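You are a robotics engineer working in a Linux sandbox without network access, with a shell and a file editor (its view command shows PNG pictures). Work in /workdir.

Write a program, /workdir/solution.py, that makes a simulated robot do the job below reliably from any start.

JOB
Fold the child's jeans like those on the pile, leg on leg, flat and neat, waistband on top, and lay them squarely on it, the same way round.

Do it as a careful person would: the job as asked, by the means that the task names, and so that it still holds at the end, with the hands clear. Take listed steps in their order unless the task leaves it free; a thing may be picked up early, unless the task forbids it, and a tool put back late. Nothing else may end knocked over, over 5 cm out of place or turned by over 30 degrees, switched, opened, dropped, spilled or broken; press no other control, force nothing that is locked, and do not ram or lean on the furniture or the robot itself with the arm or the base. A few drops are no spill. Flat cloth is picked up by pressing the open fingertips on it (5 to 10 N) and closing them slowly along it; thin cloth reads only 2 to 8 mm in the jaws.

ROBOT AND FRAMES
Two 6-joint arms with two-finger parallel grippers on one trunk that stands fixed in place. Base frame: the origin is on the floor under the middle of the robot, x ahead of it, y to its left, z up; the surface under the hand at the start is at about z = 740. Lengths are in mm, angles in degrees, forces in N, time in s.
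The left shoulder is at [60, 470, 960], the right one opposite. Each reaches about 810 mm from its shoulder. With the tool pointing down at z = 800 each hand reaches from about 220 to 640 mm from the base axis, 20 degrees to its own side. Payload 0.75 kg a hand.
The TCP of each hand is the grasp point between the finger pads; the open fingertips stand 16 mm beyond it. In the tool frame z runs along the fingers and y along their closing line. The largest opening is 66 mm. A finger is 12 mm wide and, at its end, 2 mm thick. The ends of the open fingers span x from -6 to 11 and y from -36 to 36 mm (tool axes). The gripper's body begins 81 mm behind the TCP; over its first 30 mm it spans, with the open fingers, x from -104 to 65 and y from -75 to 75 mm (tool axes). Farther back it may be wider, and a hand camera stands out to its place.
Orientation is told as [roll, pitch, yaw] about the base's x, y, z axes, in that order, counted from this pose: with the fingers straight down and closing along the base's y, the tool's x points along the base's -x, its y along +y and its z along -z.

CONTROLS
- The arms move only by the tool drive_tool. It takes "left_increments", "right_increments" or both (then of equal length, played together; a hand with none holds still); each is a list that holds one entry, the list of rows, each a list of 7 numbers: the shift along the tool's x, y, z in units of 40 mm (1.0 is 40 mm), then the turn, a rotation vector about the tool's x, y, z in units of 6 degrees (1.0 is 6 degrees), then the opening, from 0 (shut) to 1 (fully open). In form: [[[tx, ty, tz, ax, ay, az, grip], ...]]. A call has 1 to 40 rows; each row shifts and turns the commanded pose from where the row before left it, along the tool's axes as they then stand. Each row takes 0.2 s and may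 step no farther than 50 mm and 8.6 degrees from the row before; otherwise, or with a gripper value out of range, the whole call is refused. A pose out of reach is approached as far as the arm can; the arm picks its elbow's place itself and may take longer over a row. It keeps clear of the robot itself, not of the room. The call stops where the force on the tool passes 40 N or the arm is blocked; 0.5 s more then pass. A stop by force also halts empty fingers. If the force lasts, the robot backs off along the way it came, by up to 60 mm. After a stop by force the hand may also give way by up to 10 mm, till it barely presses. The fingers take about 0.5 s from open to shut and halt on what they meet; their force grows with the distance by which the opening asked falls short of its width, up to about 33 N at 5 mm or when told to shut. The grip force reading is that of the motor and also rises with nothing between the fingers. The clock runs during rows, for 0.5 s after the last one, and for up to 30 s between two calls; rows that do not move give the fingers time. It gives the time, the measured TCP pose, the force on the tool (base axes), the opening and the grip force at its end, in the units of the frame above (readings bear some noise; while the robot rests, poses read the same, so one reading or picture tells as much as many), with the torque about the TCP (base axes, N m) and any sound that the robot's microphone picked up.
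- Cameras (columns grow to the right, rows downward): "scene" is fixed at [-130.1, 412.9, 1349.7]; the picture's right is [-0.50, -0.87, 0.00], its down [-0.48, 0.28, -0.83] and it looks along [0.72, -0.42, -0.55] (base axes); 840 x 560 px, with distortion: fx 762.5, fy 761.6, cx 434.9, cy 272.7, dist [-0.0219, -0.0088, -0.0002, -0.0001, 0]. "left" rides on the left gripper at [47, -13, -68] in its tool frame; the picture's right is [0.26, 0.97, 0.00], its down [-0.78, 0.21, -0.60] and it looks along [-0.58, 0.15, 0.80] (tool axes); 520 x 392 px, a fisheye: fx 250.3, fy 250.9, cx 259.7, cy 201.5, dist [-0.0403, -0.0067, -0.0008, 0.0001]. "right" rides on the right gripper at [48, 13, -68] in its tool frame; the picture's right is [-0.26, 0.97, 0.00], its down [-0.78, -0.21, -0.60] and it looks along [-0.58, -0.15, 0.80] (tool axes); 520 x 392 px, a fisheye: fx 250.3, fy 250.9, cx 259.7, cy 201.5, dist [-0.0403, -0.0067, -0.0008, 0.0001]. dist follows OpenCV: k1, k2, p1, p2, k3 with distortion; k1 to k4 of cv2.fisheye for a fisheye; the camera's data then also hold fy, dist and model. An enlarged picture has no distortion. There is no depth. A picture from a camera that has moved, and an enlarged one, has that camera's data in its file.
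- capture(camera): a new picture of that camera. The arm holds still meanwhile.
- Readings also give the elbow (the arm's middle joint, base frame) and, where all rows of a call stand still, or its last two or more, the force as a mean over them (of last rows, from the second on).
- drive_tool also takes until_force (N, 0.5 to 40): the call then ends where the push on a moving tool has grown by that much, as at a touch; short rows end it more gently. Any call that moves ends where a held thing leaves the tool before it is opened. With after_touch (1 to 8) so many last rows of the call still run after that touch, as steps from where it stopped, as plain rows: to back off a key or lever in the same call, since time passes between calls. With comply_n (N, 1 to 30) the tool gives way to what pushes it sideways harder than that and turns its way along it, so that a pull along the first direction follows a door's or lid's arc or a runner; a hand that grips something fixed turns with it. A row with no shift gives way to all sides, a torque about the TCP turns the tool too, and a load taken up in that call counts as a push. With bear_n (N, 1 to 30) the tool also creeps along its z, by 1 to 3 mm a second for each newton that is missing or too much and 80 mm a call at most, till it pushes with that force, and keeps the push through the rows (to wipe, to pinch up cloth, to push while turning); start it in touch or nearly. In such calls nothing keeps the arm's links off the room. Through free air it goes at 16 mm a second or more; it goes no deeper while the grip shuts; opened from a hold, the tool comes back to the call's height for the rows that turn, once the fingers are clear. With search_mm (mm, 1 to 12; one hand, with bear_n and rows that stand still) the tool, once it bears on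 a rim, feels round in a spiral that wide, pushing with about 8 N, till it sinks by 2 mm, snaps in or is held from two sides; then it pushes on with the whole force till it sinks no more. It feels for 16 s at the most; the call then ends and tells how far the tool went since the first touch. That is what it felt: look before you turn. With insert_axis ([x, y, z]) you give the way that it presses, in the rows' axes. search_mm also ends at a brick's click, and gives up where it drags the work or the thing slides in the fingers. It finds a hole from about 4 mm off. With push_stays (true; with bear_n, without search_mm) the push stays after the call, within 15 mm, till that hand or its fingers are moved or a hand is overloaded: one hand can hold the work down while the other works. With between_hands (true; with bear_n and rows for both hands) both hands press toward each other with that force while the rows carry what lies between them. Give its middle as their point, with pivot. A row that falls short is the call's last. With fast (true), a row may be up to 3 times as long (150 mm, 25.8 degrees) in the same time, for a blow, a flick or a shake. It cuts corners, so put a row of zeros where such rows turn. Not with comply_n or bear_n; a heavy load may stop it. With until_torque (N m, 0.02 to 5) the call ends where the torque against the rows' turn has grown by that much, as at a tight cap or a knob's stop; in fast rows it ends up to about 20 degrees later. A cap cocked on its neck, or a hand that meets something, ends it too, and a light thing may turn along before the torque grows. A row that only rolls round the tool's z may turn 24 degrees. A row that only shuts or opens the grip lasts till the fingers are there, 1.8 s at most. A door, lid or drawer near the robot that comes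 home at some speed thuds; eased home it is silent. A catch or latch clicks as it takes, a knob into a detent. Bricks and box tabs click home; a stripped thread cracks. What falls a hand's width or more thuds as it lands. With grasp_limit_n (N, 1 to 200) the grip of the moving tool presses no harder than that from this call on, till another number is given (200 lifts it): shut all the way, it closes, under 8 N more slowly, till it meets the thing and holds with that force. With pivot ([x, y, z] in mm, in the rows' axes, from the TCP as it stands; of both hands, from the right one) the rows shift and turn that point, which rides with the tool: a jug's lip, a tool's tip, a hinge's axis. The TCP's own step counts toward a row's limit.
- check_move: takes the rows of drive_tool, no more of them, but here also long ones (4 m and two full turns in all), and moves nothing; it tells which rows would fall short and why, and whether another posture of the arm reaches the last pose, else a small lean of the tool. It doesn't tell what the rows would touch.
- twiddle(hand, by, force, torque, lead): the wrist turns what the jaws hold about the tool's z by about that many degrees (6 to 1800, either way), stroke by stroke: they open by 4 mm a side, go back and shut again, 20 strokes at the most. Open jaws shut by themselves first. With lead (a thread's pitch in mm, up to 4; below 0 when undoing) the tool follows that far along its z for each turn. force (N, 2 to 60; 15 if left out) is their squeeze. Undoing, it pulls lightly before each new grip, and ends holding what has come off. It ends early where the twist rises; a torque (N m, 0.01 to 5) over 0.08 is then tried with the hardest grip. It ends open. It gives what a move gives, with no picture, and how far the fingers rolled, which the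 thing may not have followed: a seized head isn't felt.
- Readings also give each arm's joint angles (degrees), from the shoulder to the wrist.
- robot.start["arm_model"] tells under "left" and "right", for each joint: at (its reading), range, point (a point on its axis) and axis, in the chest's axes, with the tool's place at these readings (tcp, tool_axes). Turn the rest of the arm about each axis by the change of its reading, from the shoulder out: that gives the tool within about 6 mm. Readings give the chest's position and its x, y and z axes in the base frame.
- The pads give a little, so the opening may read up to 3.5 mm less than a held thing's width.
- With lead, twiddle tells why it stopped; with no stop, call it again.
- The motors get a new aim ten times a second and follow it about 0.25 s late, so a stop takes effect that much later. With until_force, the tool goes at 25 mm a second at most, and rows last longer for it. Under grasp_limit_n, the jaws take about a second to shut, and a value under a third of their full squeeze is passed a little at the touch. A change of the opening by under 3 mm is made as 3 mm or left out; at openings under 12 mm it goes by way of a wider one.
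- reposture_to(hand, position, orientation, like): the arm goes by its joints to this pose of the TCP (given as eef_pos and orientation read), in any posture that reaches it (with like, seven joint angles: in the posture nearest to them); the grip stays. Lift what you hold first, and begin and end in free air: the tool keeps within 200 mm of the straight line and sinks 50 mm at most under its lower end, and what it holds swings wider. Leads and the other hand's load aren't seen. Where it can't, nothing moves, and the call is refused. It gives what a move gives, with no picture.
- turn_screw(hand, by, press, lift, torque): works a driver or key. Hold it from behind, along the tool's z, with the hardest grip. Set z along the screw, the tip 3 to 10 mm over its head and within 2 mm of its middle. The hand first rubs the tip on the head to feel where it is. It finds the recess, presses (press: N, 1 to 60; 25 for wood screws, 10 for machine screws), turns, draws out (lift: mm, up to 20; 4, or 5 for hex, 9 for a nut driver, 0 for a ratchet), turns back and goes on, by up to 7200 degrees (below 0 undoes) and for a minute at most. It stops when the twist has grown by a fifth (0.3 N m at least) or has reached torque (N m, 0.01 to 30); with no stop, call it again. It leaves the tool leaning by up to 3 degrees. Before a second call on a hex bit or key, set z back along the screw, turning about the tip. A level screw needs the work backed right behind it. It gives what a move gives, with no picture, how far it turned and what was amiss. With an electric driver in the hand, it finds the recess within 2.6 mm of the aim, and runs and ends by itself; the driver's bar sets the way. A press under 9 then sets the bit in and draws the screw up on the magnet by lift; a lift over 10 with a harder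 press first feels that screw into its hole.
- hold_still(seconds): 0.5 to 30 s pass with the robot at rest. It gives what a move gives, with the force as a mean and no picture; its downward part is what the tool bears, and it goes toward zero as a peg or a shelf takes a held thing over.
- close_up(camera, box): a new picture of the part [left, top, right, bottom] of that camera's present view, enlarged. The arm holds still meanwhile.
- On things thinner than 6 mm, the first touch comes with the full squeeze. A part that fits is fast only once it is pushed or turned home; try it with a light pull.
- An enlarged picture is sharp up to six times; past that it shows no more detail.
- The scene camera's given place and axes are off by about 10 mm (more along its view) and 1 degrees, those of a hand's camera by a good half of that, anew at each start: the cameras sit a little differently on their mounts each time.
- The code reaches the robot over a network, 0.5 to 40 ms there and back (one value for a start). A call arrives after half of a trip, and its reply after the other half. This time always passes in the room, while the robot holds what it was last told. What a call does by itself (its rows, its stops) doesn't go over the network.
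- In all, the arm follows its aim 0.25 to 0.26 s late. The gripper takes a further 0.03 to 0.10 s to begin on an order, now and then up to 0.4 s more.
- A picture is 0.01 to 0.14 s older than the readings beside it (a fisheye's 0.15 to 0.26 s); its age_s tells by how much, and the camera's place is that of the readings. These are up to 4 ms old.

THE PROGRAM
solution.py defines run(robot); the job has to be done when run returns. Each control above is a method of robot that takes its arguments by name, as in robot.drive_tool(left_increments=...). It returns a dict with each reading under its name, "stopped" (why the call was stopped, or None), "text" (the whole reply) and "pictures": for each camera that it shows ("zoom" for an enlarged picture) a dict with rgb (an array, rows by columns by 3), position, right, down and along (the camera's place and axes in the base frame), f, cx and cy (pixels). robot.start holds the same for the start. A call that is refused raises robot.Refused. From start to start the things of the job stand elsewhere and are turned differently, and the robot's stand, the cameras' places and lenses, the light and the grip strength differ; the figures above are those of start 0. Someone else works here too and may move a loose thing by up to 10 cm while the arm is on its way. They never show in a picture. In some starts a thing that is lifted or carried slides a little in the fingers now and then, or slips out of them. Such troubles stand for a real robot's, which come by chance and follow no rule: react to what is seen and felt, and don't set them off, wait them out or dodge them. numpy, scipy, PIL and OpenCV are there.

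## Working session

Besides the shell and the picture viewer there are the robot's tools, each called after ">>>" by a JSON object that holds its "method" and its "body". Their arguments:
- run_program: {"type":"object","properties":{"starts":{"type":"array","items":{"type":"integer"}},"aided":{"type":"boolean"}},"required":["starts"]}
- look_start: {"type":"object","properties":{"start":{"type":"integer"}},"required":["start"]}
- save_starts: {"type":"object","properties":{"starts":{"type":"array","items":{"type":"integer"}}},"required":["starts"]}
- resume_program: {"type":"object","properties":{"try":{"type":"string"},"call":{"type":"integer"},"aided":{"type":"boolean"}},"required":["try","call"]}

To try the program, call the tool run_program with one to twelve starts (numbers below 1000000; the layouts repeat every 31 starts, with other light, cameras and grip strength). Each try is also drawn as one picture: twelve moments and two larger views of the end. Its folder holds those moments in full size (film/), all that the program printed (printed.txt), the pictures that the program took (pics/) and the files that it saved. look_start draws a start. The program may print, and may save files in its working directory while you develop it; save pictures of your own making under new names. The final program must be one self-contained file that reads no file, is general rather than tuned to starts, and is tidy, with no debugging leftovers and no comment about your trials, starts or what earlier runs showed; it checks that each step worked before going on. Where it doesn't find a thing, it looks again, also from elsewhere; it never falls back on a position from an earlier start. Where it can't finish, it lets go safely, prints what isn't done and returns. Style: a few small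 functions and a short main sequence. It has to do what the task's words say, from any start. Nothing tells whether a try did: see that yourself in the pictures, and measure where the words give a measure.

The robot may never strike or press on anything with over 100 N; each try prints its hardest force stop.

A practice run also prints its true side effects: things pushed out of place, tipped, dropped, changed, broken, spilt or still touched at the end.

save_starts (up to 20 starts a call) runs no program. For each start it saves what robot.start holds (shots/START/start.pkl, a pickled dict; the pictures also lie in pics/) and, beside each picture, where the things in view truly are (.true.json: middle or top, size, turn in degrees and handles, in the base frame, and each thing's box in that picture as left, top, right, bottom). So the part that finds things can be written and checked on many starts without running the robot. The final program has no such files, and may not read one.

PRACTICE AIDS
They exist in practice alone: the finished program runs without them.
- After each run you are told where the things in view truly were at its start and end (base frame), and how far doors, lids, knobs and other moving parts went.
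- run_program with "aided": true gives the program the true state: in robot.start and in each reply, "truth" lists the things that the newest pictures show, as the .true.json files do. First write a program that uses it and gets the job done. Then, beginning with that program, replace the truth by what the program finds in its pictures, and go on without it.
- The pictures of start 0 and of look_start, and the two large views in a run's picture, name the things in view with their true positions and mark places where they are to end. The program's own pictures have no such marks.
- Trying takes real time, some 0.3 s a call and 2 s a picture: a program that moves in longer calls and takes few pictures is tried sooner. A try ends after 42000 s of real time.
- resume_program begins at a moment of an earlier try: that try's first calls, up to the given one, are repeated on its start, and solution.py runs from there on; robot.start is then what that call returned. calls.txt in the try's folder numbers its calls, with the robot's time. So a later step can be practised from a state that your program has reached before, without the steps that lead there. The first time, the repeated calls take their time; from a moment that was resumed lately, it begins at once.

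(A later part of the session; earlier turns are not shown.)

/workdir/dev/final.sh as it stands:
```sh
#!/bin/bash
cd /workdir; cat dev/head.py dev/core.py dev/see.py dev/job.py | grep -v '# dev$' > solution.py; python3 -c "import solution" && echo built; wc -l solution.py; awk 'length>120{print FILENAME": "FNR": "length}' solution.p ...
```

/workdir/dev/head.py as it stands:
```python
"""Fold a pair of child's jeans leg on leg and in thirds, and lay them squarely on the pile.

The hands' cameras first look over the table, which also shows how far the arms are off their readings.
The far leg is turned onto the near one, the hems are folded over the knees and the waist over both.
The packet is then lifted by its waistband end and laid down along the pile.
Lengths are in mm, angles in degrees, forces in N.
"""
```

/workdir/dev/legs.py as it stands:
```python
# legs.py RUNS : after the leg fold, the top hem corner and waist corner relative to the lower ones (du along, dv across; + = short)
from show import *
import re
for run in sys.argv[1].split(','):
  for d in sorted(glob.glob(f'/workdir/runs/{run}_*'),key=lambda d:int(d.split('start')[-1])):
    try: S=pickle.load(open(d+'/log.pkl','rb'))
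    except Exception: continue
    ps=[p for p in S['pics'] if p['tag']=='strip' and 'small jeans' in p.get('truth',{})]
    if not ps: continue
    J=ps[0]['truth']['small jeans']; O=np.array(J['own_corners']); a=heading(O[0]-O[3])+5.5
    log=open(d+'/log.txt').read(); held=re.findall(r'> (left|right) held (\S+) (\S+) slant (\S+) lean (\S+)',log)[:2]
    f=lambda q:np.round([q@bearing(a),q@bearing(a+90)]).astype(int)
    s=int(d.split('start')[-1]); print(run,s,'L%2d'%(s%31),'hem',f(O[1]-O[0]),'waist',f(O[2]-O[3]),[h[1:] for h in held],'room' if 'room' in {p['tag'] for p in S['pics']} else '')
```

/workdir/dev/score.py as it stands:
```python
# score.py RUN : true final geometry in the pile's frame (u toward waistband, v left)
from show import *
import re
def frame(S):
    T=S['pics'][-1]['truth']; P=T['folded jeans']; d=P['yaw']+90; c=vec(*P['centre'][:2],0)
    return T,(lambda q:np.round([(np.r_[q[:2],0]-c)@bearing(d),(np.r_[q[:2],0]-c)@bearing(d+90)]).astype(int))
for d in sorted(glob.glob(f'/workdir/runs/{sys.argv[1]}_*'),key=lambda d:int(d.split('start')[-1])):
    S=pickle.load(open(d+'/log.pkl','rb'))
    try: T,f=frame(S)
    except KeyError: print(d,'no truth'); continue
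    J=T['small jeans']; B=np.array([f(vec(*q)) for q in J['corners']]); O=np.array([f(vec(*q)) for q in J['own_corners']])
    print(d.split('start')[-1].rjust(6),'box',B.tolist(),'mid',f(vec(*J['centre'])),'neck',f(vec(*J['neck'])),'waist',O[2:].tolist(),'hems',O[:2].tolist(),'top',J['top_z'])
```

>>> {"method": "run_program", "body": {"starts": [170,201,232,179,210,188,219,200,206,197,199,189], "aided": true}}

```text
start 170: the program ran to its end; ended at 154 s after 127 calls; force stops 0; side effects: none; picture: runs/036_start170/film.png
truly, at the start (base frame, mm): small jeans middle [555.0, 94.0, 744.0], its own corners (two of the hem, then the upper outer ends) [[332.0, -202.0, 749.0], [705.0, -245.0, 749.0], [718.0, 402.0, 748.0], [468.0, 430.0, 751.0]], the middle of its top edge [591.0, 417.0, 742.0], 100% lying open
truly, at the end (base frame, mm): small jeans middle [571.0, -366.0, 806.0], its own corners (two of the hem, then the upper outer ends) [[517.0, -437.0, 819.0], [523.0, -431.0, 798.0], [679.0, -400.0, 825.0], [666.0, -406.0, 838.0]], the middle of its top edge [693.0, -291.0, 811.0], 24% lying open; folded jeans middle [557.0, -367.0, 779.0], turned -100.0 degrees; folded jeans middle [553.0, -376.0, 753.0], turned -102.0 degrees
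Done

start 201: the program ran to its end; ended at 155 s after 126 calls; force stops 0; side effects: none; picture: runs/036_start201/film.png
truly, at the start (base frame, mm): small jeans middle [555.0, 94.0, 744.0], its own corners (two of the hem, then the upper outer ends) [[332.0, -202.0, 749.0], [705.0, -245.0, 749.0], [718.0, 402.0, 748.0], [468.0, 430.0, 751.0]], the middle of its top edge [591.0, 417.0, 742.0], 100% lying open; pitcher middle [853.0, 510.0, 825.0], turned -99.0 degrees
truly, at the end (base frame, mm): small jeans middle [562.0, -366.0, 805.0], its own corners (two of the hem, then the upper outer ends) [[537.0, -442.0, 813.0], [533.0, -434.0, 797.0], [655.0, -424.0, 824.0], [645.0, -413.0, 838.0]], the middle of its top edge [679.0, -303.0, 819.0], 24% lying open; folded jeans middle [557.0, -367.0, 779.0], turned -100.0 degrees; folded jeans middle [553.0, -376.0, 753.0], turned -102.0 degrees; soap bar middle [862.0, -510.0, 754.0], turned -88.0 degrees
Done

start 232: the program ran to its end; ended at 155 s after 130 calls; force stops 0; side effects: none; picture: runs/036_start232/film.png
truly, at the start (base frame, mm): small jeans middle [555.0, 94.0, 744.0], its own corners (two of the hem, then the upper outer ends) [[332.0, -202.0, 749.0], [705.0, -245.0, 749.0], [718.0, 402.0, 748.0], [468.0, 430.0, 751.0]], the middle of its top edge [591.0, 417.0, 742.0], 100% lying open
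truly, at the end (base frame, mm): small jeans middle [563.0, -364.0, 806.0], its own corners (two of the hem, then the upper outer ends) [[521.0, -444.0, 818.0], [514.0, -436.0, 795.0], [663.0, -408.0, 826.0], [654.0, -407.0, 841.0]], the middle of its top edge [684.0, -296.0, 809.0], 24% lying open; folded jeans middle [557.0, -367.0, 779.0], turned -100.0 degrees; folded jeans middle [553.0, -376.0, 753.0], turned -102.0 degrees
Done

start 179: the program ran to its end; ended at 155 s after 125 calls; force stops 0; side effects: none; picture: runs/036_start179/film.png
truly, at the start (base frame, mm): small jeans middle [449.0, 132.0, 744.0], its own corners (two of the hem, then the upper outer ends) [[218.0, -158.0, 749.0], [590.0, -210.0, 749.0], [620.0, 436.0, 748.0], [371.0, 470.0, 751.0]], the middle of its top edge [494.0, 454.0, 742.0], 100% lying open; folded jeans middle [513.0, -346.0, 779.0], turned -88.0 degrees; folded jeans middle [507.0, -348.0, 753.0], turned -91.0 degrees
truly, at the end (base frame, mm): small jeans middle [518.0, -348.0, 806.0], its own corners (two of the hem, then the upper outer ends) [[484.0, -436.0, 820.0], [473.0, -428.0, 795.0], [628.0, -351.0, 819.0], [619.0, -371.0, 835.0]], the middle of its top edge [623.0, -256.0, 820.0], 25% lying open; folded jeans middle [513.0, -346.0, 779.0], turned -88.0 degrees; folded jeans middle [507.0, -348.0, 753.0], turned -91.0 degrees; soap bar middle [812.0, -510.0, 754.0], turned -88.0 degrees
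Done

start 210: the program ran to its end; ended at 154 s after 126 calls; force stops 0; side effects: none; picture: runs/036_start210/film.png
truly, at the start (base frame, mm): small jeans middle [449.0, 132.0, 744.0], its own corners (two of the hem, then the upper outer ends) [[218.0, -158.0, 749.0], [590.0, -210.0, 749.0], [620.0, 436.0, 748.0], [371.0, 470.0, 751.0]], the middle of its top edge [494.0, 454.0, 742.0], 100% lying open; folded jeans middle [513.0, -346.0, 779.0], turned -88.0 degrees; folded jeans middle [507.0, -348.0, 753.0], turned -91.0 degrees
truly, at the end (base frame, mm): small jeans middle [518.0, -347.0, 805.0], its own corners (two of the hem, then the upper outer ends) [[485.0, -432.0, 816.0], [480.0, -432.0, 799.0], [633.0, -354.0, 824.0], [618.0, -368.0, 839.0]], the middle of its top edge [620.0, -257.0, 820.0], 24% lying open; folded jeans middle [513.0, -346.0, 779.0], turned -88.0 degrees; folded jeans middle [507.0, -348.0, 753.0], turned -91.0 degrees; soap bar middle [812.0, -510.0, 754.0], turned -88.0 degrees
Done

start 188: the program ran to its end; ended at 154 s after 130 calls; force stops 0; side effects: none; picture: runs/036_start188/film.png
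truly, at the start (base frame, mm): small jeans middle [417.0, 137.0, 744.0], its own corners (two of the hem, then the upper outer ends) [[223.0, -179.0, 749.0], [598.0, -186.0, 749.0], [550.0, 459.0, 748.0], [299.0, 463.0, 751.0]], the middle of its top edge [423.0, 462.0, 742.0], 100% lying open; folded jeans middle [510.0, -291.0, 779.0], turned -89.0 degrees; folded jeans middle [506.0, -293.0, 753.0], turned -92.0 degrees
truly, at the end (base frame, mm): small jeans middle [513.0, -295.0, 806.0], its own corners (two of the hem, then the upper outer ends) [[471.0, -375.0, 820.0], [471.0, -381.0, 799.0], [620.0, -303.0, 825.0], [605.0, -326.0, 833.0]], the middle of its top edge [613.0, -208.0, 819.0], 24% lying open; folded jeans middle [510.0, -291.0, 779.0], turned -89.0 degrees; folded jeans middle [506.0, -293.0, 753.0], turned -92.0 degrees; soap bar middle [762.0, -460.0, 754.0], turned -88.0 degrees
Done

start 219: the program ran to its end; ended at 176 s after 150 calls; force stops 0; side effects: none; picture: runs/036_start219/film.png
truly, at the start (base frame, mm): small jeans middle [417.0, 137.0, 744.0], its own corners (two of the hem, then the upper outer ends) [[223.0, -179.0, 749.0], [598.0, -186.0, 749.0], [551.0, 459.0, 748.0], [299.0, 463.0, 751.0]], the middle of its top edge [423.0, 462.0, 742.0], 100% lying open; pitcher middle [753.0, 560.0, 825.0], turned -99.0 degrees
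truly, at the end (base frame, mm): small jeans middle [514.0, -290.0, 806.0], its own corners (two of the hem, then the upper outer ends) [[484.0, -380.0, 820.0], [482.0, -370.0, 795.0], [628.0, -288.0, 828.0], [610.0, -315.0, 836.0]], the middle of its top edge [615.0, -203.0, 822.0], 25% lying open; folded jeans middle [510.0, -291.0, 779.0], turned -89.0 degrees; folded jeans middle [506.0, -293.0, 753.0], turned -92.0 degrees; soap bar middle [762.0, -460.0, 754.0], turned -88.0 degrees
Done

start 200: the program ran to its end; ended at 157 s after 129 calls; force stops 0; side effects: none; picture: runs/036_start200/film.png
truly, at the start (base frame, mm): small jeans middle [505.0, 129.0, 744.0], its own corners (two of the hem, then the upper outer ends) [[341.0, -203.0, 749.0], [715.0, -176.0, 749.0], [609.0, 462.0, 748.0], [358.0, 443.0, 751.0]], the middle of its top edge [482.0, 453.0, 742.0], 100% lying open
truly, at the end (base frame, mm): small jeans middle [497.0, -412.0, 806.0], its own corners (two of the hem, then the upper outer ends) [[432.0, -483.0, 821.0], [428.0, -473.0, 797.0], [590.0, -468.0, 826.0], [574.0, -475.0, 839.0]], the middle of its top edge [631.0, -377.0, 816.0], 25% lying open; folded jeans middle [496.0, -405.0, 779.0], turned -118.0 degrees; folded jeans middle [489.0, -410.0, 753.0], turned -120.0 degrees
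Done

start 206: the program ran to its end; ended at 156 s after 129 calls; force stops 0; side effects: none; picture: runs/036_start206/film.png
truly, at the start (base frame, mm): small jeans middle [489.0, 148.0, 744.0], its own corners (two of the hem, then the upper outer ends) [[332.0, -187.0, 749.0], [706.0, -153.0, 749.0], [586.0, 483.0, 748.0], [336.0, 459.0, 751.0]], the middle of its top edge [459.0, 472.0, 742.0], 100% lying open; folded jeans middle [458.0, -352.0, 779.0], turned -78.0 degrees; folded jeans middle [450.0, -360.0, 753.0], turned -80.0 degrees
truly, at the end (base frame, mm): small jeans middle [465.0, -348.0, 806.0], its own corners (two of the hem, then the upper outer ends) [[450.0, -428.0, 816.0], [448.0, -435.0, 795.0], [579.0, -355.0, 826.0], [564.0, -356.0, 840.0]], the middle of its top edge [555.0, -241.0, 812.0], 24% lying open; folded jeans middle [458.0, -352.0, 779.0], turned -78.0 degrees; folded jeans middle [450.0, -360.0, 753.0], turned -80.0 degrees; soap bar middle [812.0, -460.0, 754.0], turned -88.0 degrees
Done

start 197: the program ran to its end; ended at 150 s after 124 calls; force stops 0; side effects: none; picture: runs/036_start197/film.png
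truly, at the start (base frame, mm): small jeans middle [516.0, 76.0, 744.0], its own corners (two of the hem, then the upper outer ends) [[307.0, -230.0, 749.0], [681.0, -256.0, 749.0], [665.0, 391.0, 748.0], [414.0, 408.0, 751.0]], the middle of its top edge [538.0, 400.0, 742.0], 100% lying open; folded jeans middle [465.0, -392.0, 779.0], turned -92.0 degrees
truly, at the end (base frame, mm): small jeans middle [476.0, -391.0, 806.0], its own corners (two of the hem, then the upper outer ends) [[436.0, -478.0, 815.0], [429.0, -465.0, 796.0], [587.0, -409.0, 823.0], [576.0, -416.0, 840.0]], the middle of its top edge [585.0, -302.0, 814.0], 24% lying open; folded jeans middle [465.0, -392.0, 779.0], turned -92.0 degrees; folded jeans middle [461.0, -397.0, 753.0], turned -94.0 degrees
Done

start 199: the program ran to its end; ended at 155 s after 127 calls; force stops 0; side effects: none; picture: runs/036_start199/film.png
truly, at the start (base frame, mm): small jeans middle [499.0, 120.0, 744.0], its own corners (two of the hem, then the upper outer ends) [[322.0, -205.0, 749.0], [697.0, -193.0, 749.0], [616.0, 448.0, 748.0], [365.0, 440.0, 751.0]], the middle of its top edge [489.0, 445.0, 742.0], 100% lying open; folded jeans middle [577.0, -377.0, 779.0], turned -84.0 degrees
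truly, at the end (base frame, mm): small jeans middle [580.0, -381.0, 805.0], its own corners (two of the hem, then the upper outer ends) [[562.0, -467.0, 819.0], [555.0, -460.0, 798.0], [687.0, -370.0, 822.0], [685.0, -396.0, 835.0]], the middle of its top edge [677.0, -282.0, 822.0], 26% lying open; folded jeans middle [577.0, -377.0, 779.0], turned -84.0 degrees; folded jeans middle [569.0, -381.0, 753.0], turned -86.0 degrees; soap bar middle [862.0, -510.0, 754.0], turned -88.0 degrees
Done

start 189: the program ran to its end; ended at 150 s after 127 calls; force stops 0; side effects: none; picture: runs/036_start189/film.png
truly, at the start (base frame, mm): small jeans middle [441.0, 149.0, 744.0], its own corners (two of the hem, then the upper outer ends) [[307.0, -196.0, 749.0], [677.0, -137.0, 749.0], [516.0, 490.0, 748.0], [268.0, 449.0, 751.0]], the middle of its top edge [390.0, 470.0, 742.0], 100% lying open; folded jeans middle [396.0, -327.0, 779.0], turned -87.0 degrees; folded jeans middle [389.0, -330.0, 753.0], turned -89.0 degrees; pitcher middle [753.0, 560.0, 825.0], turned -99.0 degrees
truly, at the end (base frame, mm): small jeans middle [404.0, -336.0, 806.0], its own corners (two of the hem, then the upper outer ends) [[377.0, -424.0, 818.0], [373.0, -411.0, 799.0], [507.0, -346.0, 826.0], [492.0, -365.0, 836.0]], the middle of its top edge [497.0, -249.0, 820.0], 24% lying open; folded jeans middle [396.0, -327.0, 779.0], turned -87.0 degrees; folded jeans middle [389.0, -330.0, 753.0], turned -89.0 degrees
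Done
```

```bash
cd /workdir/dev; python3 score.py 036; python3 legs.py 036; grep -H -E "TROUBLE|!!" ../runs/036_start*/log.txt | cut -c1-200 | head; python3 pk.py 036 170,201,232,179,210,188,219,200,206,197,199,189
```

```text
   170 box [[122, 98], [-111, 84], [-110, -75], [121, -68]] mid [14  3] neck [121  98] waist [[126, -11], [114, -19]] hems [[-27, -76], [-22, -69]] top 842.0
   179 box [[113, -80], [116, 92], [-119, 77], [-120, -81]] mid [ 5 -2] neck [113  86] waist [[115, -9], [105, -29]] hems [[-32, -89], [-43, -81]] top 843.0
   188 box [[115, -75], [108, 86], [-116, 79], [-122, -85]] mid [ 3 -4] neck [104  81] waist [[110, -14], [94, -37]] hems [[-40, -83], [-41, -89]] top 842.0
   189 box [[122, -80], [109, 77], [-118, 69], [-120, -91]] mid [ 8 -9] neck [105  73] waist [[110, -25], [94, -43]] hems [[-24, -96], [-27, -83]] top 845.0
   197 box [[123, -66], [119, 96], [-115, 76], [-108, -82]] mid [11  1] neck [117  94] waist [[123, -13], [112, -20]] hems [[-26, -87], [-33, -74]] top 846.0
   199 box [[112, -87], [113, 93], [-120, 84], [-126, -87]] mid [ 3 -4] neck [109  84] waist [[110, -5], [105, -30]] hems [[-24, -88], [-31, -80]] top 844.0
   200 box [[107, 92], [-122, 73], [-121, -85], [120, -76]] mid [ 4 -6] neck [106  88] waist [[113, -11], [102, -25]] hems [[-20, -99], [-28, -92]] top 846.0
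   201 box [[109, 84], [-128, 84], [-122, -78], [125, -56]] mid [5 2] neck [109  84] waist [[106, -39], [95, -30]] hems [[-7, -77], [-12, -70]] top 843.0
   206 box [[117, -61], [118, 88], [-117, 89], [-122, -69]] mid [8 2] neck [118  88] waist [[118, -28], [103, -26]] hems [[-24, -73], [-27, -79]] top 845.0
   210 box [[115, -71], [114, 88], [-121, 78], [-120, -80]] mid [ 5 -1] neck [110  85] waist [[120, -12], [104, -26]] hems [[-31, -85], [-36, -85]] top 844.0
   219 box [[116, -72], [111, 93], [-123, 81], [-123, -77]] mid [4 1] neck [107  86] waist [[118, 1], [100, -26]] hems [[-28, -89], [-29, -78]] top 845.0
   232 box [[113, 92], [-122, 85], [-121, -73], [118, -61]] mid [5 4] neck [113  92] waist [[112, -22], [102, -23]] hems [[-22, -82], [-30, -75]] top 845.0
036 170 L15 hem [-22  11] waist [14  0] [('85.0', '132.1', '48.0', '41.0'), ('610.7', '172.8', '-55.0', '32.0')] 
036 179 L24 hem [-9 14] waist [ 9 14] [('85.0', '129.4', '18.0', '12.0'), ('624.6', '166.7', '-25.0', '7.0')] 
036 188 L 2 hem [-20  11] waist [ 3 13] [('85.6', '128.8', '18.0', '0.0'), ('577.7', '164.5', '-40.0', '18.0')] 
036 189 L 3 hem [-19  16] waist [ 2 12] [('84.5', '129.8', '18.0', '0.0'), ('618.2', '168.0', '-45.0', '41.0')] 
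036 197 L11 hem [-9 14] waist [13  5] [('85.0', '135.3', '28.0', '34.0'), ('625.8', '168.6', '-45.0', '24.0')] 
036 199 L13 hem [-13  12] waist [12 20] [('85.3', '128.3', '18.0', '9.0'), ('618.7', '171.1', '-45.0', '37.0')] 
036 200 L14 hem [-16   6] waist [8 4] [('83.6', '129.1', '18.0', '3.0'), ('615.3', '169.5', '-55.0', '41.0')] 
036 201 L15 hem [-20  12] waist [ 14 -11] [('82.9', '137.7', '48.0', '41.4'), ('612.3', '174.9', '-50.0', '34.6')] 
036 206 L20 hem [-32  10] waist [ 6 -6] [('84.7', '129.7', '18.0', '0.0'), ('619.1', '171.3', '-60.0', '41.0')] 
036 210 L24 hem [-12   9] waist [5 4] [('84.5', '131.9', '18.0', '10.0'), ('625.3', '165.1', '-25.0', '5.0')] 
036 219 L 2 hem [-18  19] waist [ 2 12] [('83.9', '127.4', '18.0', '0.0'), ('619.7', '148.9', '-35.0', '16.0')] room
036 232 L15 hem [-17  11] waist [18 -4] [('88.2', '132.3', '53.0', '38.0'), ('613.2', '175.4', '-50.0', '35.0')] 
../runs/036_start201/log.txt:   !! left hand out of reach, approached as far as the arm can: row 1 (row 1: joint 2 at its end (1 is at the shoulder); short by 5.0 mm and 0.0 degrees)
```

View /workdir/view/a.png

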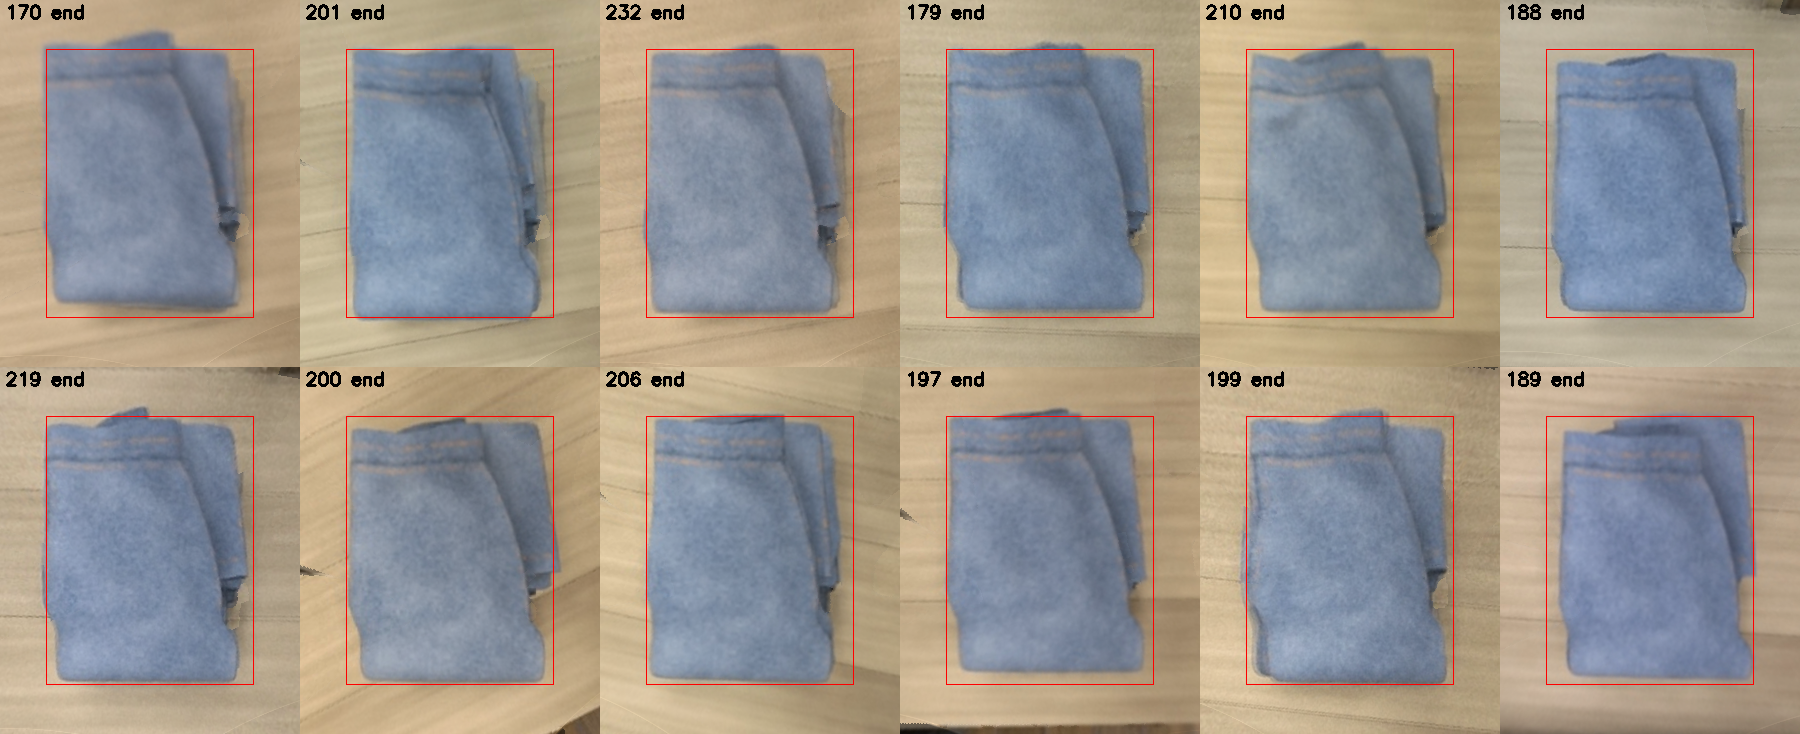

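```bash
cd /workdir/dev; ./final.sh; cd ..; grep -nE "\bdev\b|note\(|tag\(|once\(|seen\(|SAVE|truth|open\(" solution.py; python3 -m pyflakes solution.py 2>&1 | head; cp solution.py dev/solution_037.py; grep -n "#" solution.py | grep -v -- "-----"
```

```text
built
971 solution.py
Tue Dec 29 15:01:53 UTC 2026
python3.13: No module named pyflakes
22:TIP = np.array([3.0, 0.0, 16.0])  # between the fingertips, in the tool frame
23:TIP_CORNERS = np.array([[8.0, -33.0, 16.0], [8.0, 33.0, 16.0]])  # as a hand's camera sees them
27:# Spread of the unknown errors: six joint zeros, then the camera's turn and shift on its mount.
95:        self.proven = False  # whether a pinch has borne out these errors
434:    denim = (gaps == 0) | (np.bincount(gaps.ravel())[gaps] * CELL ** 2 < 12000)  # small gaps are shadows
502:# Fingertip place, yaw and lean of the views from which the cameras are checked against each other.
507:WATCHING = vec(400, -70, 1050), tool(-85, 42, -85)  # from here the left hand sees the pile
595:HOVER = 32  # the height from which a pinch takes its last look
596:SCOOP_LEAN = 59  # flat enough for the lower fingertip to slide along the table
597:END_DEPTH, PACKET_DEPTH = 18, 36  # how far it slides under an end of the jeans and under the folded packet
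734:HEM_ROOM = 165  # what the right hand needs between the hems and the pile
735:LANE_Y, WAIST_Y = 375, 470  # where the waist lies for the second and the third fold
736:BEND = 26  # the length of cloth that the fold at the waist takes up
737:# The way of the closing fingers' flanks and the camera's housing, from the fingertips, and the room that each needs.
775:    jeans = draw_by_waist(arms, jeans, waist, 62, wall - 115)  # the hand has to fit behind the waist again
881:TWIST, SWAY = 2.5, 3  # how far the hanging packet turns in the fingers and swings aside
891:    u += np.clip(pushed, 0, PACKET_DEPTH)  # as far as the finger has pushed the packet, it holds less of it
909:    reach = u - np.interp(-last_axes[:, 2] @ pile.along, [0, 0.5], [22, 11])  # an upright hand takes up more cloth
```

>>> {"method": "run_program", "body": {"starts": [2036,2037,2038,2039,2040,2041,2042,2043,2044,2045,2046,2047]}}

```text
start 2036: the program ran to its end; ended at 153 s after 116 calls; force stops 0; side effects: none; picture: runs/037_start2036/film.png
truly, at the start (base frame, mm): small jeans middle [406.0, 180.0, 744.0], its own corners (two of the hem, then the upper outer ends) [[226.0, -144.0, 749.0], [601.0, -135.0, 749.0], [526.0, 507.0, 748.0], [275.0, 501.0, 751.0]], the middle of its top edge [399.0, 505.0, 742.0], 100% lying open; pitcher middle [703.0, 560.0, 825.0], turned -99.0 degrees; folded jeans middle [365.0, -355.0, 779.0], turned -83.0 degrees
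truly, at the end (base frame, mm): small jeans middle [371.0, -357.0, 806.0], its own corners (two of the hem, then the upper outer ends) [[355.0, -442.0, 817.0], [352.0, -448.0, 797.0], [479.0, -362.0, 826.0], [464.0, -377.0, 838.0]], the middle of its top edge [462.0, -261.0, 817.0], 24% lying open; folded jeans middle [365.0, -355.0, 779.0], turned -83.0 degrees; folded jeans middle [356.0, -360.0, 753.0], turned -86.0 degrees; soap bar middle [712.0, -460.0, 754.0], turned -88.0 degrees
Done

start 2037: the program ran to its end; ended at 153 s after 115 calls; force stops 0; side effects: none; picture: runs/037_start2037/film.png
truly, at the start (base frame, mm): small jeans middle [417.0, 104.0, 744.0], its own corners (two of the hem, then the upper outer ends) [[255.0, -229.0, 749.0], [629.0, -200.0, 749.0], [519.0, 438.0, 748.0], [268.0, 417.0, 751.0]], the middle of its top edge [392.0, 428.0, 742.0], 100% lying open; pitcher middle [753.0, 510.0, 825.0], turned -99.0 degrees
truly, at the end (base frame, mm): small jeans middle [514.0, -394.0, 806.0], its own corners (two of the hem, then the upper outer ends) [[462.0, -471.0, 818.0], [462.0, -462.0, 797.0], [615.0, -437.0, 823.0], [601.0, -443.0, 838.0]], the middle of its top edge [637.0, -332.0, 815.0], 24% lying open; folded jeans middle [505.0, -383.0, 779.0], turned -106.0 degrees; folded jeans middle [500.0, -391.0, 753.0], turned -109.0 degrees; soap bar middle [762.0, -510.0, 754.0], turned -88.0 degrees
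Done

start 2038: the program ran to its end; ended at 148 s after 111 calls; force stops 0; side effects: none; picture: runs/037_start2038/film.png
truly, at the start (base frame, mm): small jeans middle [377.0, 112.0, 744.0], its own corners (two of the hem, then the upper outer ends) [[205.0, -216.0, 749.0], [580.0, -198.0, 749.0], [489.0, 442.0, 748.0], [238.0, 430.0, 751.0]], the middle of its top edge [362.0, 437.0, 742.0], 100% lying open; pitcher middle [703.0, 510.0, 825.0], turned -99.0 degrees
truly, at the end (base frame, mm): small jeans middle [352.0, -407.0, 806.0], its own corners (two of the hem, then the upper outer ends) [[339.0, -492.0, 823.0], [333.0, -491.0, 802.0], [459.0, -399.0, 826.0], [448.0, -423.0, 835.0]], the middle of its top edge [438.0, -307.0, 820.0], 24% lying open; folded jeans middle [347.0, -407.0, 779.0], turned -79.0 degrees; folded jeans middle [339.0, -414.0, 753.0], turned -82.0 degrees; soap bar middle [712.0, -510.0, 754.0], turned -88.0 degrees
Done

start 2039: the program ran to its end; ended at 149 s after 114 calls; force stops 0; side effects: none; picture: runs/037_start2039/film.png
truly, at the start (base frame, mm): small jeans middle [449.0, 132.0, 744.0], its own corners (two of the hem, then the upper outer ends) [[218.0, -158.0, 749.0], [590.0, -210.0, 749.0], [620.0, 436.0, 748.0], [371.0, 470.0, 751.0]], the middle of its top edge [494.0, 454.0, 742.0], 100% lying open; folded jeans middle [513.0, -346.0, 779.0], turned -88.0 degrees; folded jeans middle [507.0, -348.0, 753.0], turned -91.0 degrees
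truly, at the end (base frame, mm): small jeans middle [520.0, -348.0, 806.0], its own corners (two of the hem, then the upper outer ends) [[486.0, -437.0, 817.0], [474.0, -426.0, 796.0], [630.0, -352.0, 824.0], [620.0, -375.0, 837.0]], the middle of its top edge [626.0, -262.0, 822.0], 25% lying open; folded jeans middle [513.0, -346.0, 779.0], turned -88.0 degrees; folded jeans middle [507.0, -348.0, 753.0], turned -91.0 degrees; soap bar middle [812.0, -510.0, 754.0], turned -88.0 degrees
Done

start 2040: the program ran to its end; ended at 151 s after 112 calls; force stops 0; side effects: none; picture: runs/037_start2040/film.png
truly, at the start (base frame, mm): small jeans middle [374.0, 75.0, 744.0], its own corners (two of the hem, then the upper outer ends) [[212.0, -258.0, 749.0], [586.0, -229.0, 749.0], [476.0, 408.0, 748.0], [226.0, 389.0, 751.0]], the middle of its top edge [349.0, 399.0, 742.0], 100% lying open; pitcher middle [753.0, 510.0, 825.0], turned -99.0 degrees
truly, at the end (base frame, mm): small jeans middle [487.0, -389.0, 807.0], its own corners (two of the hem, then the upper outer ends) [[434.0, -454.0, 815.0], [431.0, -459.0, 804.0], [591.0, -427.0, 826.0], [573.0, -428.0, 847.0]], the middle of its top edge [599.0, -317.0, 823.0], 23% lying open; folded jeans middle [477.0, -385.0, 779.0], turned -95.0 degrees; folded jeans middle [473.0, -391.0, 753.0], turned -98.0 degrees; soap bar middle [762.0, -510.0, 754.0], turned -88.0 degrees
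Done

start 2041: the program ran to its end; ended at 154 s after 114 calls; force stops 0; side effects: none; picture: runs/037_start2041/film.png
truly, at the start (base frame, mm): small jeans middle [371.0, 66.0, 745.0], its own corners (two of the hem, then the upper outer ends) [[186.0, -254.0, 749.0], [556.0, -254.0, 750.0], [498.0, 390.0, 748.0], [247.0, 389.0, 751.0]], the middle of its top edge [370.0, 391.0, 742.0], 100% lying open; pitcher middle [703.0, 510.0, 825.0], turned -99.0 degrees; folded jeans middle [378.0, -348.0, 780.0], turned -74.0 degrees
truly, at the end (base frame, mm): small jeans middle [388.0, -339.0, 807.0], its own corners (two of the hem, then the upper outer ends) [[383.0, -424.0, 818.0], [383.0, -427.0, 796.0], [503.0, -324.0, 826.0], [489.0, -336.0, 842.0]], the middle of its top edge [467.0, -223.0, 814.0], 24% lying open; folded jeans middle [375.0, -345.0, 779.0], turned -73.0 degrees; folded jeans middle [371.0, -357.0, 753.0], turned -77.0 degrees
Done

start 2042: the program ran to its end; ended at 154 s after 115 calls; force stops 0; side effects: none; picture: runs/037_start2042/film.png
truly, at the start (base frame, mm): small jeans middle [404.0, 141.0, 744.0], its own corners (two of the hem, then the upper outer ends) [[184.0, -157.0, 749.0], [558.0, -196.0, 749.0], [564.0, 451.0, 748.0], [314.0, 476.0, 751.0]], the middle of its top edge [437.0, 465.0, 742.0], 100% lying open; folded jeans middle [372.0, -398.0, 779.0], turned -80.0 degrees; pitcher middle [753.0, 510.0, 825.0], turned -99.0 degrees
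truly, at the end (base frame, mm): small jeans middle [395.0, -400.0, 806.0], its own corners (two of the hem, then the upper outer ends) [[385.0, -506.0, 819.0], [373.0, -489.0, 793.0], [506.0, -389.0, 825.0], [494.0, -413.0, 836.0]], the middle of its top edge [487.0, -302.0, 821.0], 26% lying open; folded jeans middle [372.0, -398.0, 779.0], turned -80.0 degrees; folded jeans middle [364.0, -405.0, 753.0], turned -83.0 degrees
Done

start 2043: the program ran to its end; ended at 154 s after 113 calls; force stops 0; side effects: none; picture: runs/037_start2043/film.png
truly, at the start (base frame, mm): small jeans middle [376.0, 95.0, 744.0], its own corners (two of the hem, then the upper outer ends) [[193.0, -227.0, 749.0], [568.0, -222.0, 749.0], [499.0, 421.0, 748.0], [248.0, 417.0, 751.0]], the middle of its top edge [371.0, 420.0, 742.0], 100% lying open; pitcher middle [753.0, 510.0, 825.0], turned -99.0 degrees; folded jeans middle [441.0, -350.0, 779.0], turned -83.0 degrees; folded jeans middle [432.0, -355.0, 753.0], turned -85.0 degrees
truly, at the end (base frame, mm): small jeans middle [451.0, -350.0, 806.0], its own corners (two of the hem, then the upper outer ends) [[431.0, -433.0, 820.0], [428.0, -431.0, 798.0], [561.0, -348.0, 827.0], [549.0, -367.0, 838.0]], the middle of its top edge [544.0, -251.0, 817.0], 24% lying open; folded jeans middle [441.0, -350.0, 779.0], turned -83.0 degrees; folded jeans middle [432.0, -355.0, 753.0], turned -85.0 degrees; soap bar middle [762.0, -510.0, 754.0], turned -88.0 degrees
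Done

start 2044: the program ran to its end; ended at 151 s after 112 calls; force stops 0; side effects: none; picture: runs/037_start2044/film.png
truly, at the start (base frame, mm): small jeans middle [459.0, 99.0, 744.0], its own corners (two of the hem, then the upper outer ends) [[297.0, -234.0, 749.0], [671.0, -205.0, 749.0], [561.0, 432.0, 748.0], [311.0, 412.0, 751.0]], the middle of its top edge [434.0, 423.0, 742.0], 100% lying open; folded jeans middle [377.0, -412.0, 779.0], turned -91.0 degrees; folded jeans middle [374.0, -416.0, 753.0], turned -94.0 degrees
truly, at the end (base frame, mm): small jeans middle [384.0, -413.0, 806.0], its own corners (two of the hem, then the upper outer ends) [[344.0, -490.0, 819.0], [335.0, -492.0, 801.0], [489.0, -443.0, 826.0], [479.0, -434.0, 838.0]], the middle of its top edge [490.0, -323.0, 803.0], 24% lying open; folded jeans middle [377.0, -412.0, 779.0], turned -91.0 degrees; folded jeans middle [374.0, -416.0, 753.0], turned -94.0 degrees
Done

start 2045: the program ran to its end; ended at 155 s after 115 calls; force stops 0; side effects: none; picture: runs/037_start2045/film.png
truly, at the start (base frame, mm): small jeans middle [418.0, 81.0, 744.0], its own corners (two of the hem, then the upper outer ends) [[217.0, -230.0, 749.0], [592.0, -246.0, 749.0], [559.0, 400.0, 748.0], [308.0, 410.0, 751.0]], the middle of its top edge [431.0, 406.0, 742.0], 100% lying open; pitcher middle [753.0, 510.0, 825.0], turned -99.0 degrees; folded jeans middle [455.0, -378.0, 779.0], turned -62.0 degrees; folded jeans middle [452.0, -387.0, 753.0], turned -65.0 degrees
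truly, at the end (base frame, mm): small jeans middle [466.0, -375.0, 806.0], its own corners (two of the hem, then the upper outer ends) [[485.0, -467.0, 816.0], [474.0, -460.0, 797.0], [565.0, -334.0, 824.0], [561.0, -357.0, 835.0]], the middle of its top edge [514.0, -250.0, 818.0], 25% lying open; folded jeans middle [455.0, -378.0, 779.0], turned -62.0 degrees; folded jeans middle [452.0, -387.0, 753.0], turned -65.0 degrees; soap bar middle [762.0, -510.0, 754.0], turned -88.0 degrees
Done

start 2046: the program ran to its end; ended at 150 s after 116 calls; force stops 0; side effects: none; picture: runs/037_start2046/film.png
truly, at the start (base frame, mm): small jeans middle [449.0, 107.0, 744.0], its own corners (two of the hem, then the upper outer ends) [[270.0, -217.0, 749.0], [645.0, -207.0, 749.0], [568.0, 435.0, 748.0], [317.0, 428.0, 751.0]], the middle of its top edge [441.0, 432.0, 742.0], 100% lying open; pitcher middle [753.0, 510.0, 825.0], turned -99.0 degrees; folded jeans middle [424.0, -385.0, 779.0], turned -90.0 degrees; folded jeans middle [421.0, -388.0, 753.0], turned -93.0 degrees
truly, at the end (base frame, mm): small jeans middle [433.0, -390.0, 806.0], its own corners (two of the hem, then the upper outer ends) [[399.0, -477.0, 818.0], [391.0, -468.0, 798.0], [537.0, -410.0, 822.0], [523.0, -425.0, 835.0]], the middle of its top edge [536.0, -308.0, 817.0], 24% lying open; folded jeans middle [424.0, -385.0, 779.0], turned -90.0 degrees; folded jeans middle [421.0, -388.0, 753.0], turned -93.0 degrees; soap bar middle [762.0, -510.0, 754.0], turned -88.0 degrees
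Done

start 2047: the program ran to its end; ended at 149 s after 115 calls; force stops 0; side effects: none; picture: runs/037_start2047/film.png
truly, at the start (base frame, mm): small jeans middle [474.0, 106.0, 744.0], its own corners (two of the hem, then the upper outer ends) [[275.0, -206.0, 749.0], [650.0, -220.0, 749.0], [613.0, 426.0, 748.0], [362.0, 434.0, 751.0]], the middle of its top edge [486.0, 431.0, 742.0], 100% lying open
truly, at the end (base frame, mm): small jeans middle [619.0, -382.0, 806.0], its own corners (two of the hem, then the upper outer ends) [[559.0, -435.0, 822.0], [557.0, -431.0, 805.0], [707.0, -447.0, 828.0], [691.0, -450.0, 839.0]], the middle of its top edge [751.0, -350.0, 815.0], 24% lying open; folded jeans middle [611.0, -384.0, 779.0], turned -115.0 degrees; folded jeans middle [605.0, -389.0, 753.0], turned -118.0 degrees; soap bar middle [862.0, -510.0, 754.0], turned -88.0 degrees
Done
```

```bash
cd /workdir/dev; cat j2.py ends.py; python3 j2.py <<'E'
2036 371 -357 355 -442 352 -448 479 -362 464 -377 462 -261 365 -355 -83
2037 514 -394 462 -471 462 -462 615 -437 601 -443 637 -332 505 -383 -106
2038 352 -407 339 -492 333 -491 459 -399 448 -423 438 -307 347 -407 -79
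2039 520 -348 486 -437 474 -426 630 -352 620 -375 626 -262 513 -346 -88
2040 487 -389 434 -454 431 -459 591 -427 573 -428 599 -317 477 -385 -95
2041 388 -339 383 -424 383 -427 503 -324 489 -336 467 -223 375 -345 -73
2042 395 -400 385 -506 373 -489 506 -389 494 -413 487 -302 372 -398 -80
2043 451 -350 431 -433 428 -431 561 -348 549 -367 544 -251 441 -350 -83
2044 384 -413 344 -490 335 -492 489 -443 479 -434 490 -323 377 -412 -91
2045 466 -375 485 -467 474 -460 565 -334 561 -357 514 -250 455 -378 -62
2046 433 -390 399 -477 391 -468 537 -410 523 -425 536 -308 424 -385 -90
2047 619 -382 559 -435 557 -431 707 -447 691 -450 751 -350 611 -384 -115
E
python3 ends.py 037
```

```text
# j2.py : lines "start  mid hem hem waist waist neck  pile x y yaw" (x y pairs)
import sys,numpy as np
REF=np.array([(8,-4),(-24,-85),(-26,-79),(116,-18),(102,-31),(110,83)])
for l in sys.stdin:
    n=[float(x) for x in l.split()]
    if not n: continue
    P=np.array(n[1:13]).reshape(6,2)-n[13:15]; a=np.radians(n[15]+90); Q=P@[[np.cos(a),-np.sin(a)],[np.sin(a),np.cos(a)]]
    print(int(n[0]),Q.round().astype(int).tolist(),'worst',round(np.abs(Q-REF).max()))
# ends.py RUN : last right-hand picture and last left-hand picture of each try
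import sys,glob,cv2,numpy as np
ims=[]
for d in sorted(glob.glob(f'/workdir/runs/{sys.argv[1]}_*'),key=lambda d:int(d.split('start')[-1])):
    im=cv2.imread(sorted(glob.glob(d+'/pics/*_right.png'))[-1])[20:290,110:410]; im=np.clip(im*(175/np.percentile(im,90)),0,255).astype(np.uint8)
    im=cv2.resize(im[::-1,::-1],None,fx=1.35,fy=1.35,interpolation=cv2.INTER_CUBIC); cv2.putText(im,d.split('start')[-1],(5,20),0,.7,(0,255,255),2); ims.append(im)
while len(ims)%4: ims.append(ims[0]*0)
cv2.imwrite('/workdir/view/a.png',np.vstack([np.hstack(ims[i:i+4]) for i in range(0,len(ims),4)]))
2036 [[6, -3], [-21, -85], [-24, -91], [112, -21], [96, -34], [108, 81]] worst 12
2037 [[12, -8], [-17, -96], [-20, -88], [121, -22], [109, -31], [113, 85]] worst 11
2038 [[5, -1], [-24, -82], [-30, -80], [111, -14], [96, -35], [108, 81]] worst 6
2039 [[7, -2], [-30, -90], [-42, -79], [117, -10], [106, -33], [116, 80]] worst 16
2040 [[10, -3], [-37, -72], [-39, -78], [117, -32], [99, -34], [116, 78]] worst 14
2041 [[14, 2], [-15, -78], [-16, -81], [129, -17], [112, -25], [124, 90]] worst 14
2042 [[22, -6], [-6, -109], [-15, -90], [134, -14], [118, -36], [130, 75]] worst 24
2043 [[10, -1], [-20, -81], [-23, -79], [119, -13], [105, -30], [114, 86]] worst 5
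2044 [[7, -1], [-32, -79], [-41, -81], [113, -29], [102, -20], [111, 91]] worst 15
2045 [[11, -3], [-15, -93], [-22, -81], [118, -13], [103, -31], [112, 85]] worst 9
2046 [[9, -5], [-25, -92], [-33, -83], [113, -25], [99, -40], [112, 77]] worst 9
2047 [[6, 5], [-26, -68], [-29, -65], [114, -17], [100, -26], [113, 90]] worst 17
```

View /workdir/view/a.png

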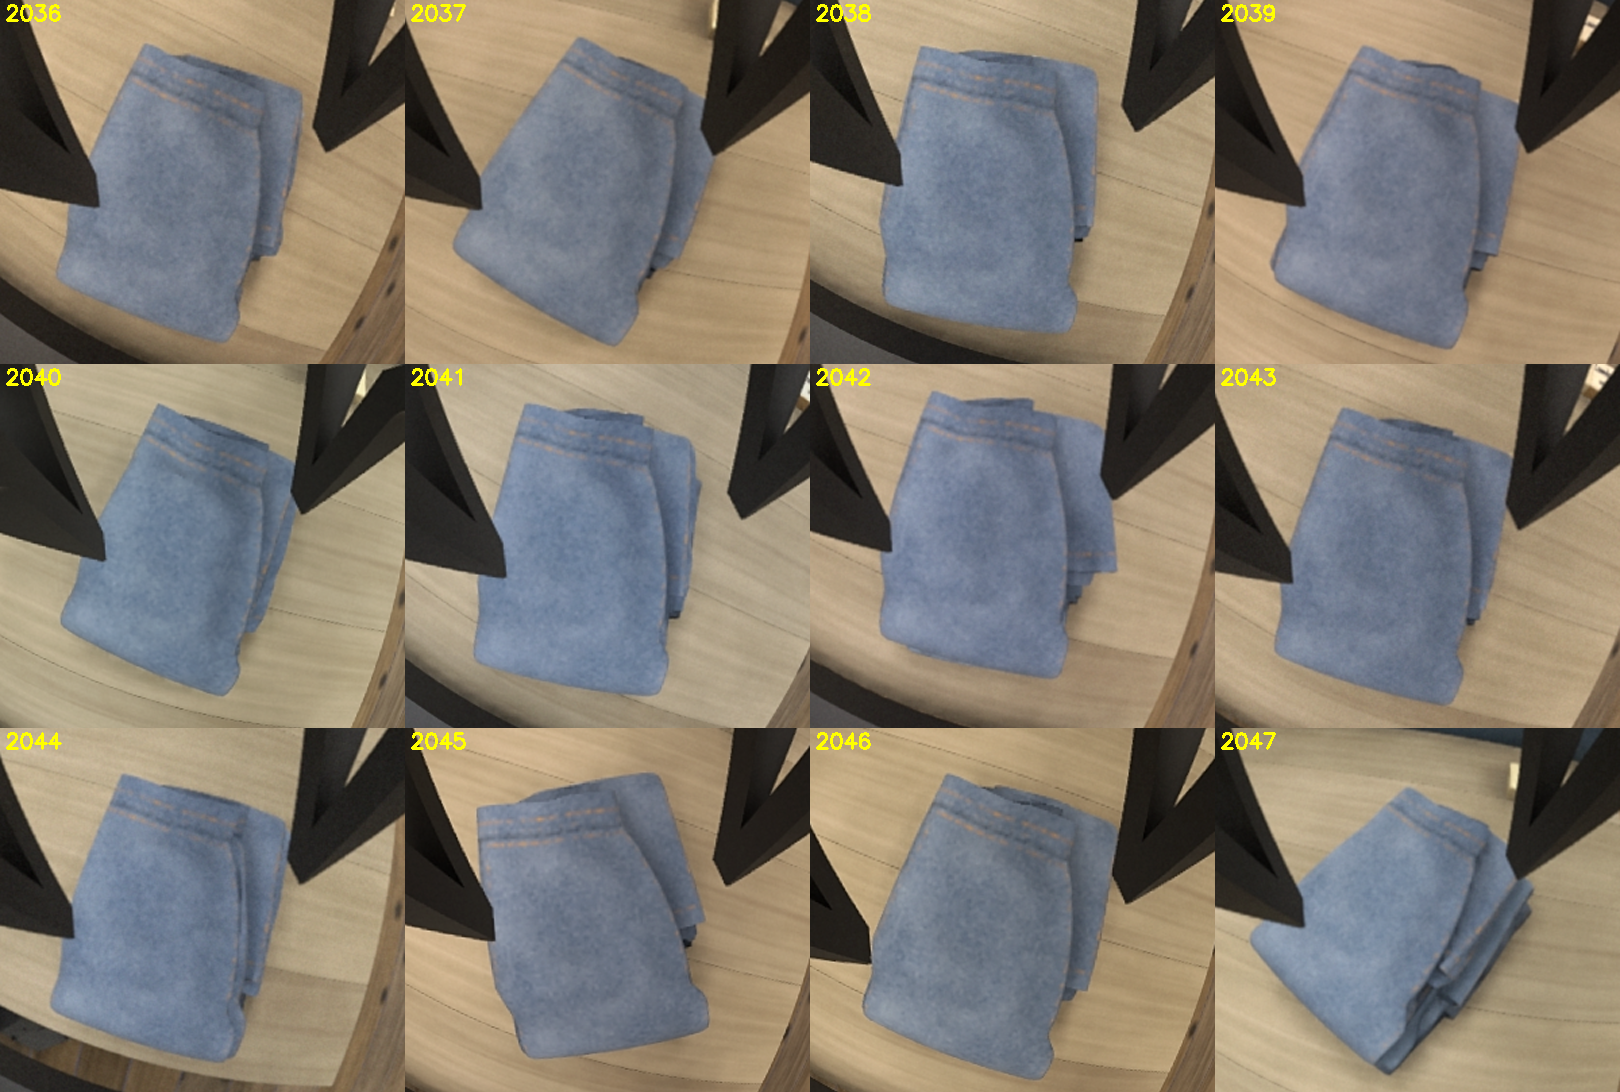

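```bash
cd /workdir/dev; ls ../runs/037_start2042/pics/*.png | xargs -n1 basename | tr '\n' ' '; cat rawu.py; python3 rawu.py 037_start2042 45 120 6 310
```

```text
000_left.png 000_right.png 000_scene.png 001_left.png 002_right.png 004_left.png 005_right.png 007_left.png 008_right.png 011_left.png 012_right.png 014_left.png 015_right.png 018_left.png 019_right.png 021_left.png 022_right.png 025_right.png 027_right.png 030_left.png 031_right.png 045_left.png 046_right.png 048_left.png 049_right.png 052_left.png 062_right.png 065_right.png 067_right.png 085_right.png 087_right.png 096_right.png 099_right.png 101_left.png 105_right.png 107_right.png 110_left.png 112_right.png 121_left.png 125_left.png 135_right.png 138_right.png # rawu.py DIR from to cols W: raw pictures of an unaided try
import sys,glob,cv2,numpy as np,os
d,a,b,cols,W=sys.argv[1],*map(int,sys.argv[2:6]); ims=[]
for f in sorted(glob.glob(f'/workdir/runs/{d}/pics/*.png')):
    n=os.path.basename(f)
    if a<=int(n[:3])<=b and 'scene' not in n:
        im=cv2.imread(f); im=np.clip(im*(185/np.percentile(im,92)),0,255).astype(np.uint8); im=cv2.resize(im,(W,W*392//520),interpolation=cv2.INTER_CUBIC); cv2.putText(im,n[:-4],(5,20),0,.6,(0,255,255),2); ims.append(im)
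while len(ims)%cols: ims.append(ims[0]*0)
cv2.imwrite('/workdir/view/a.png',np.vstack([np.hstack(ims[i:i+cols]) for i in range(0,len(ims),cols)]))
```

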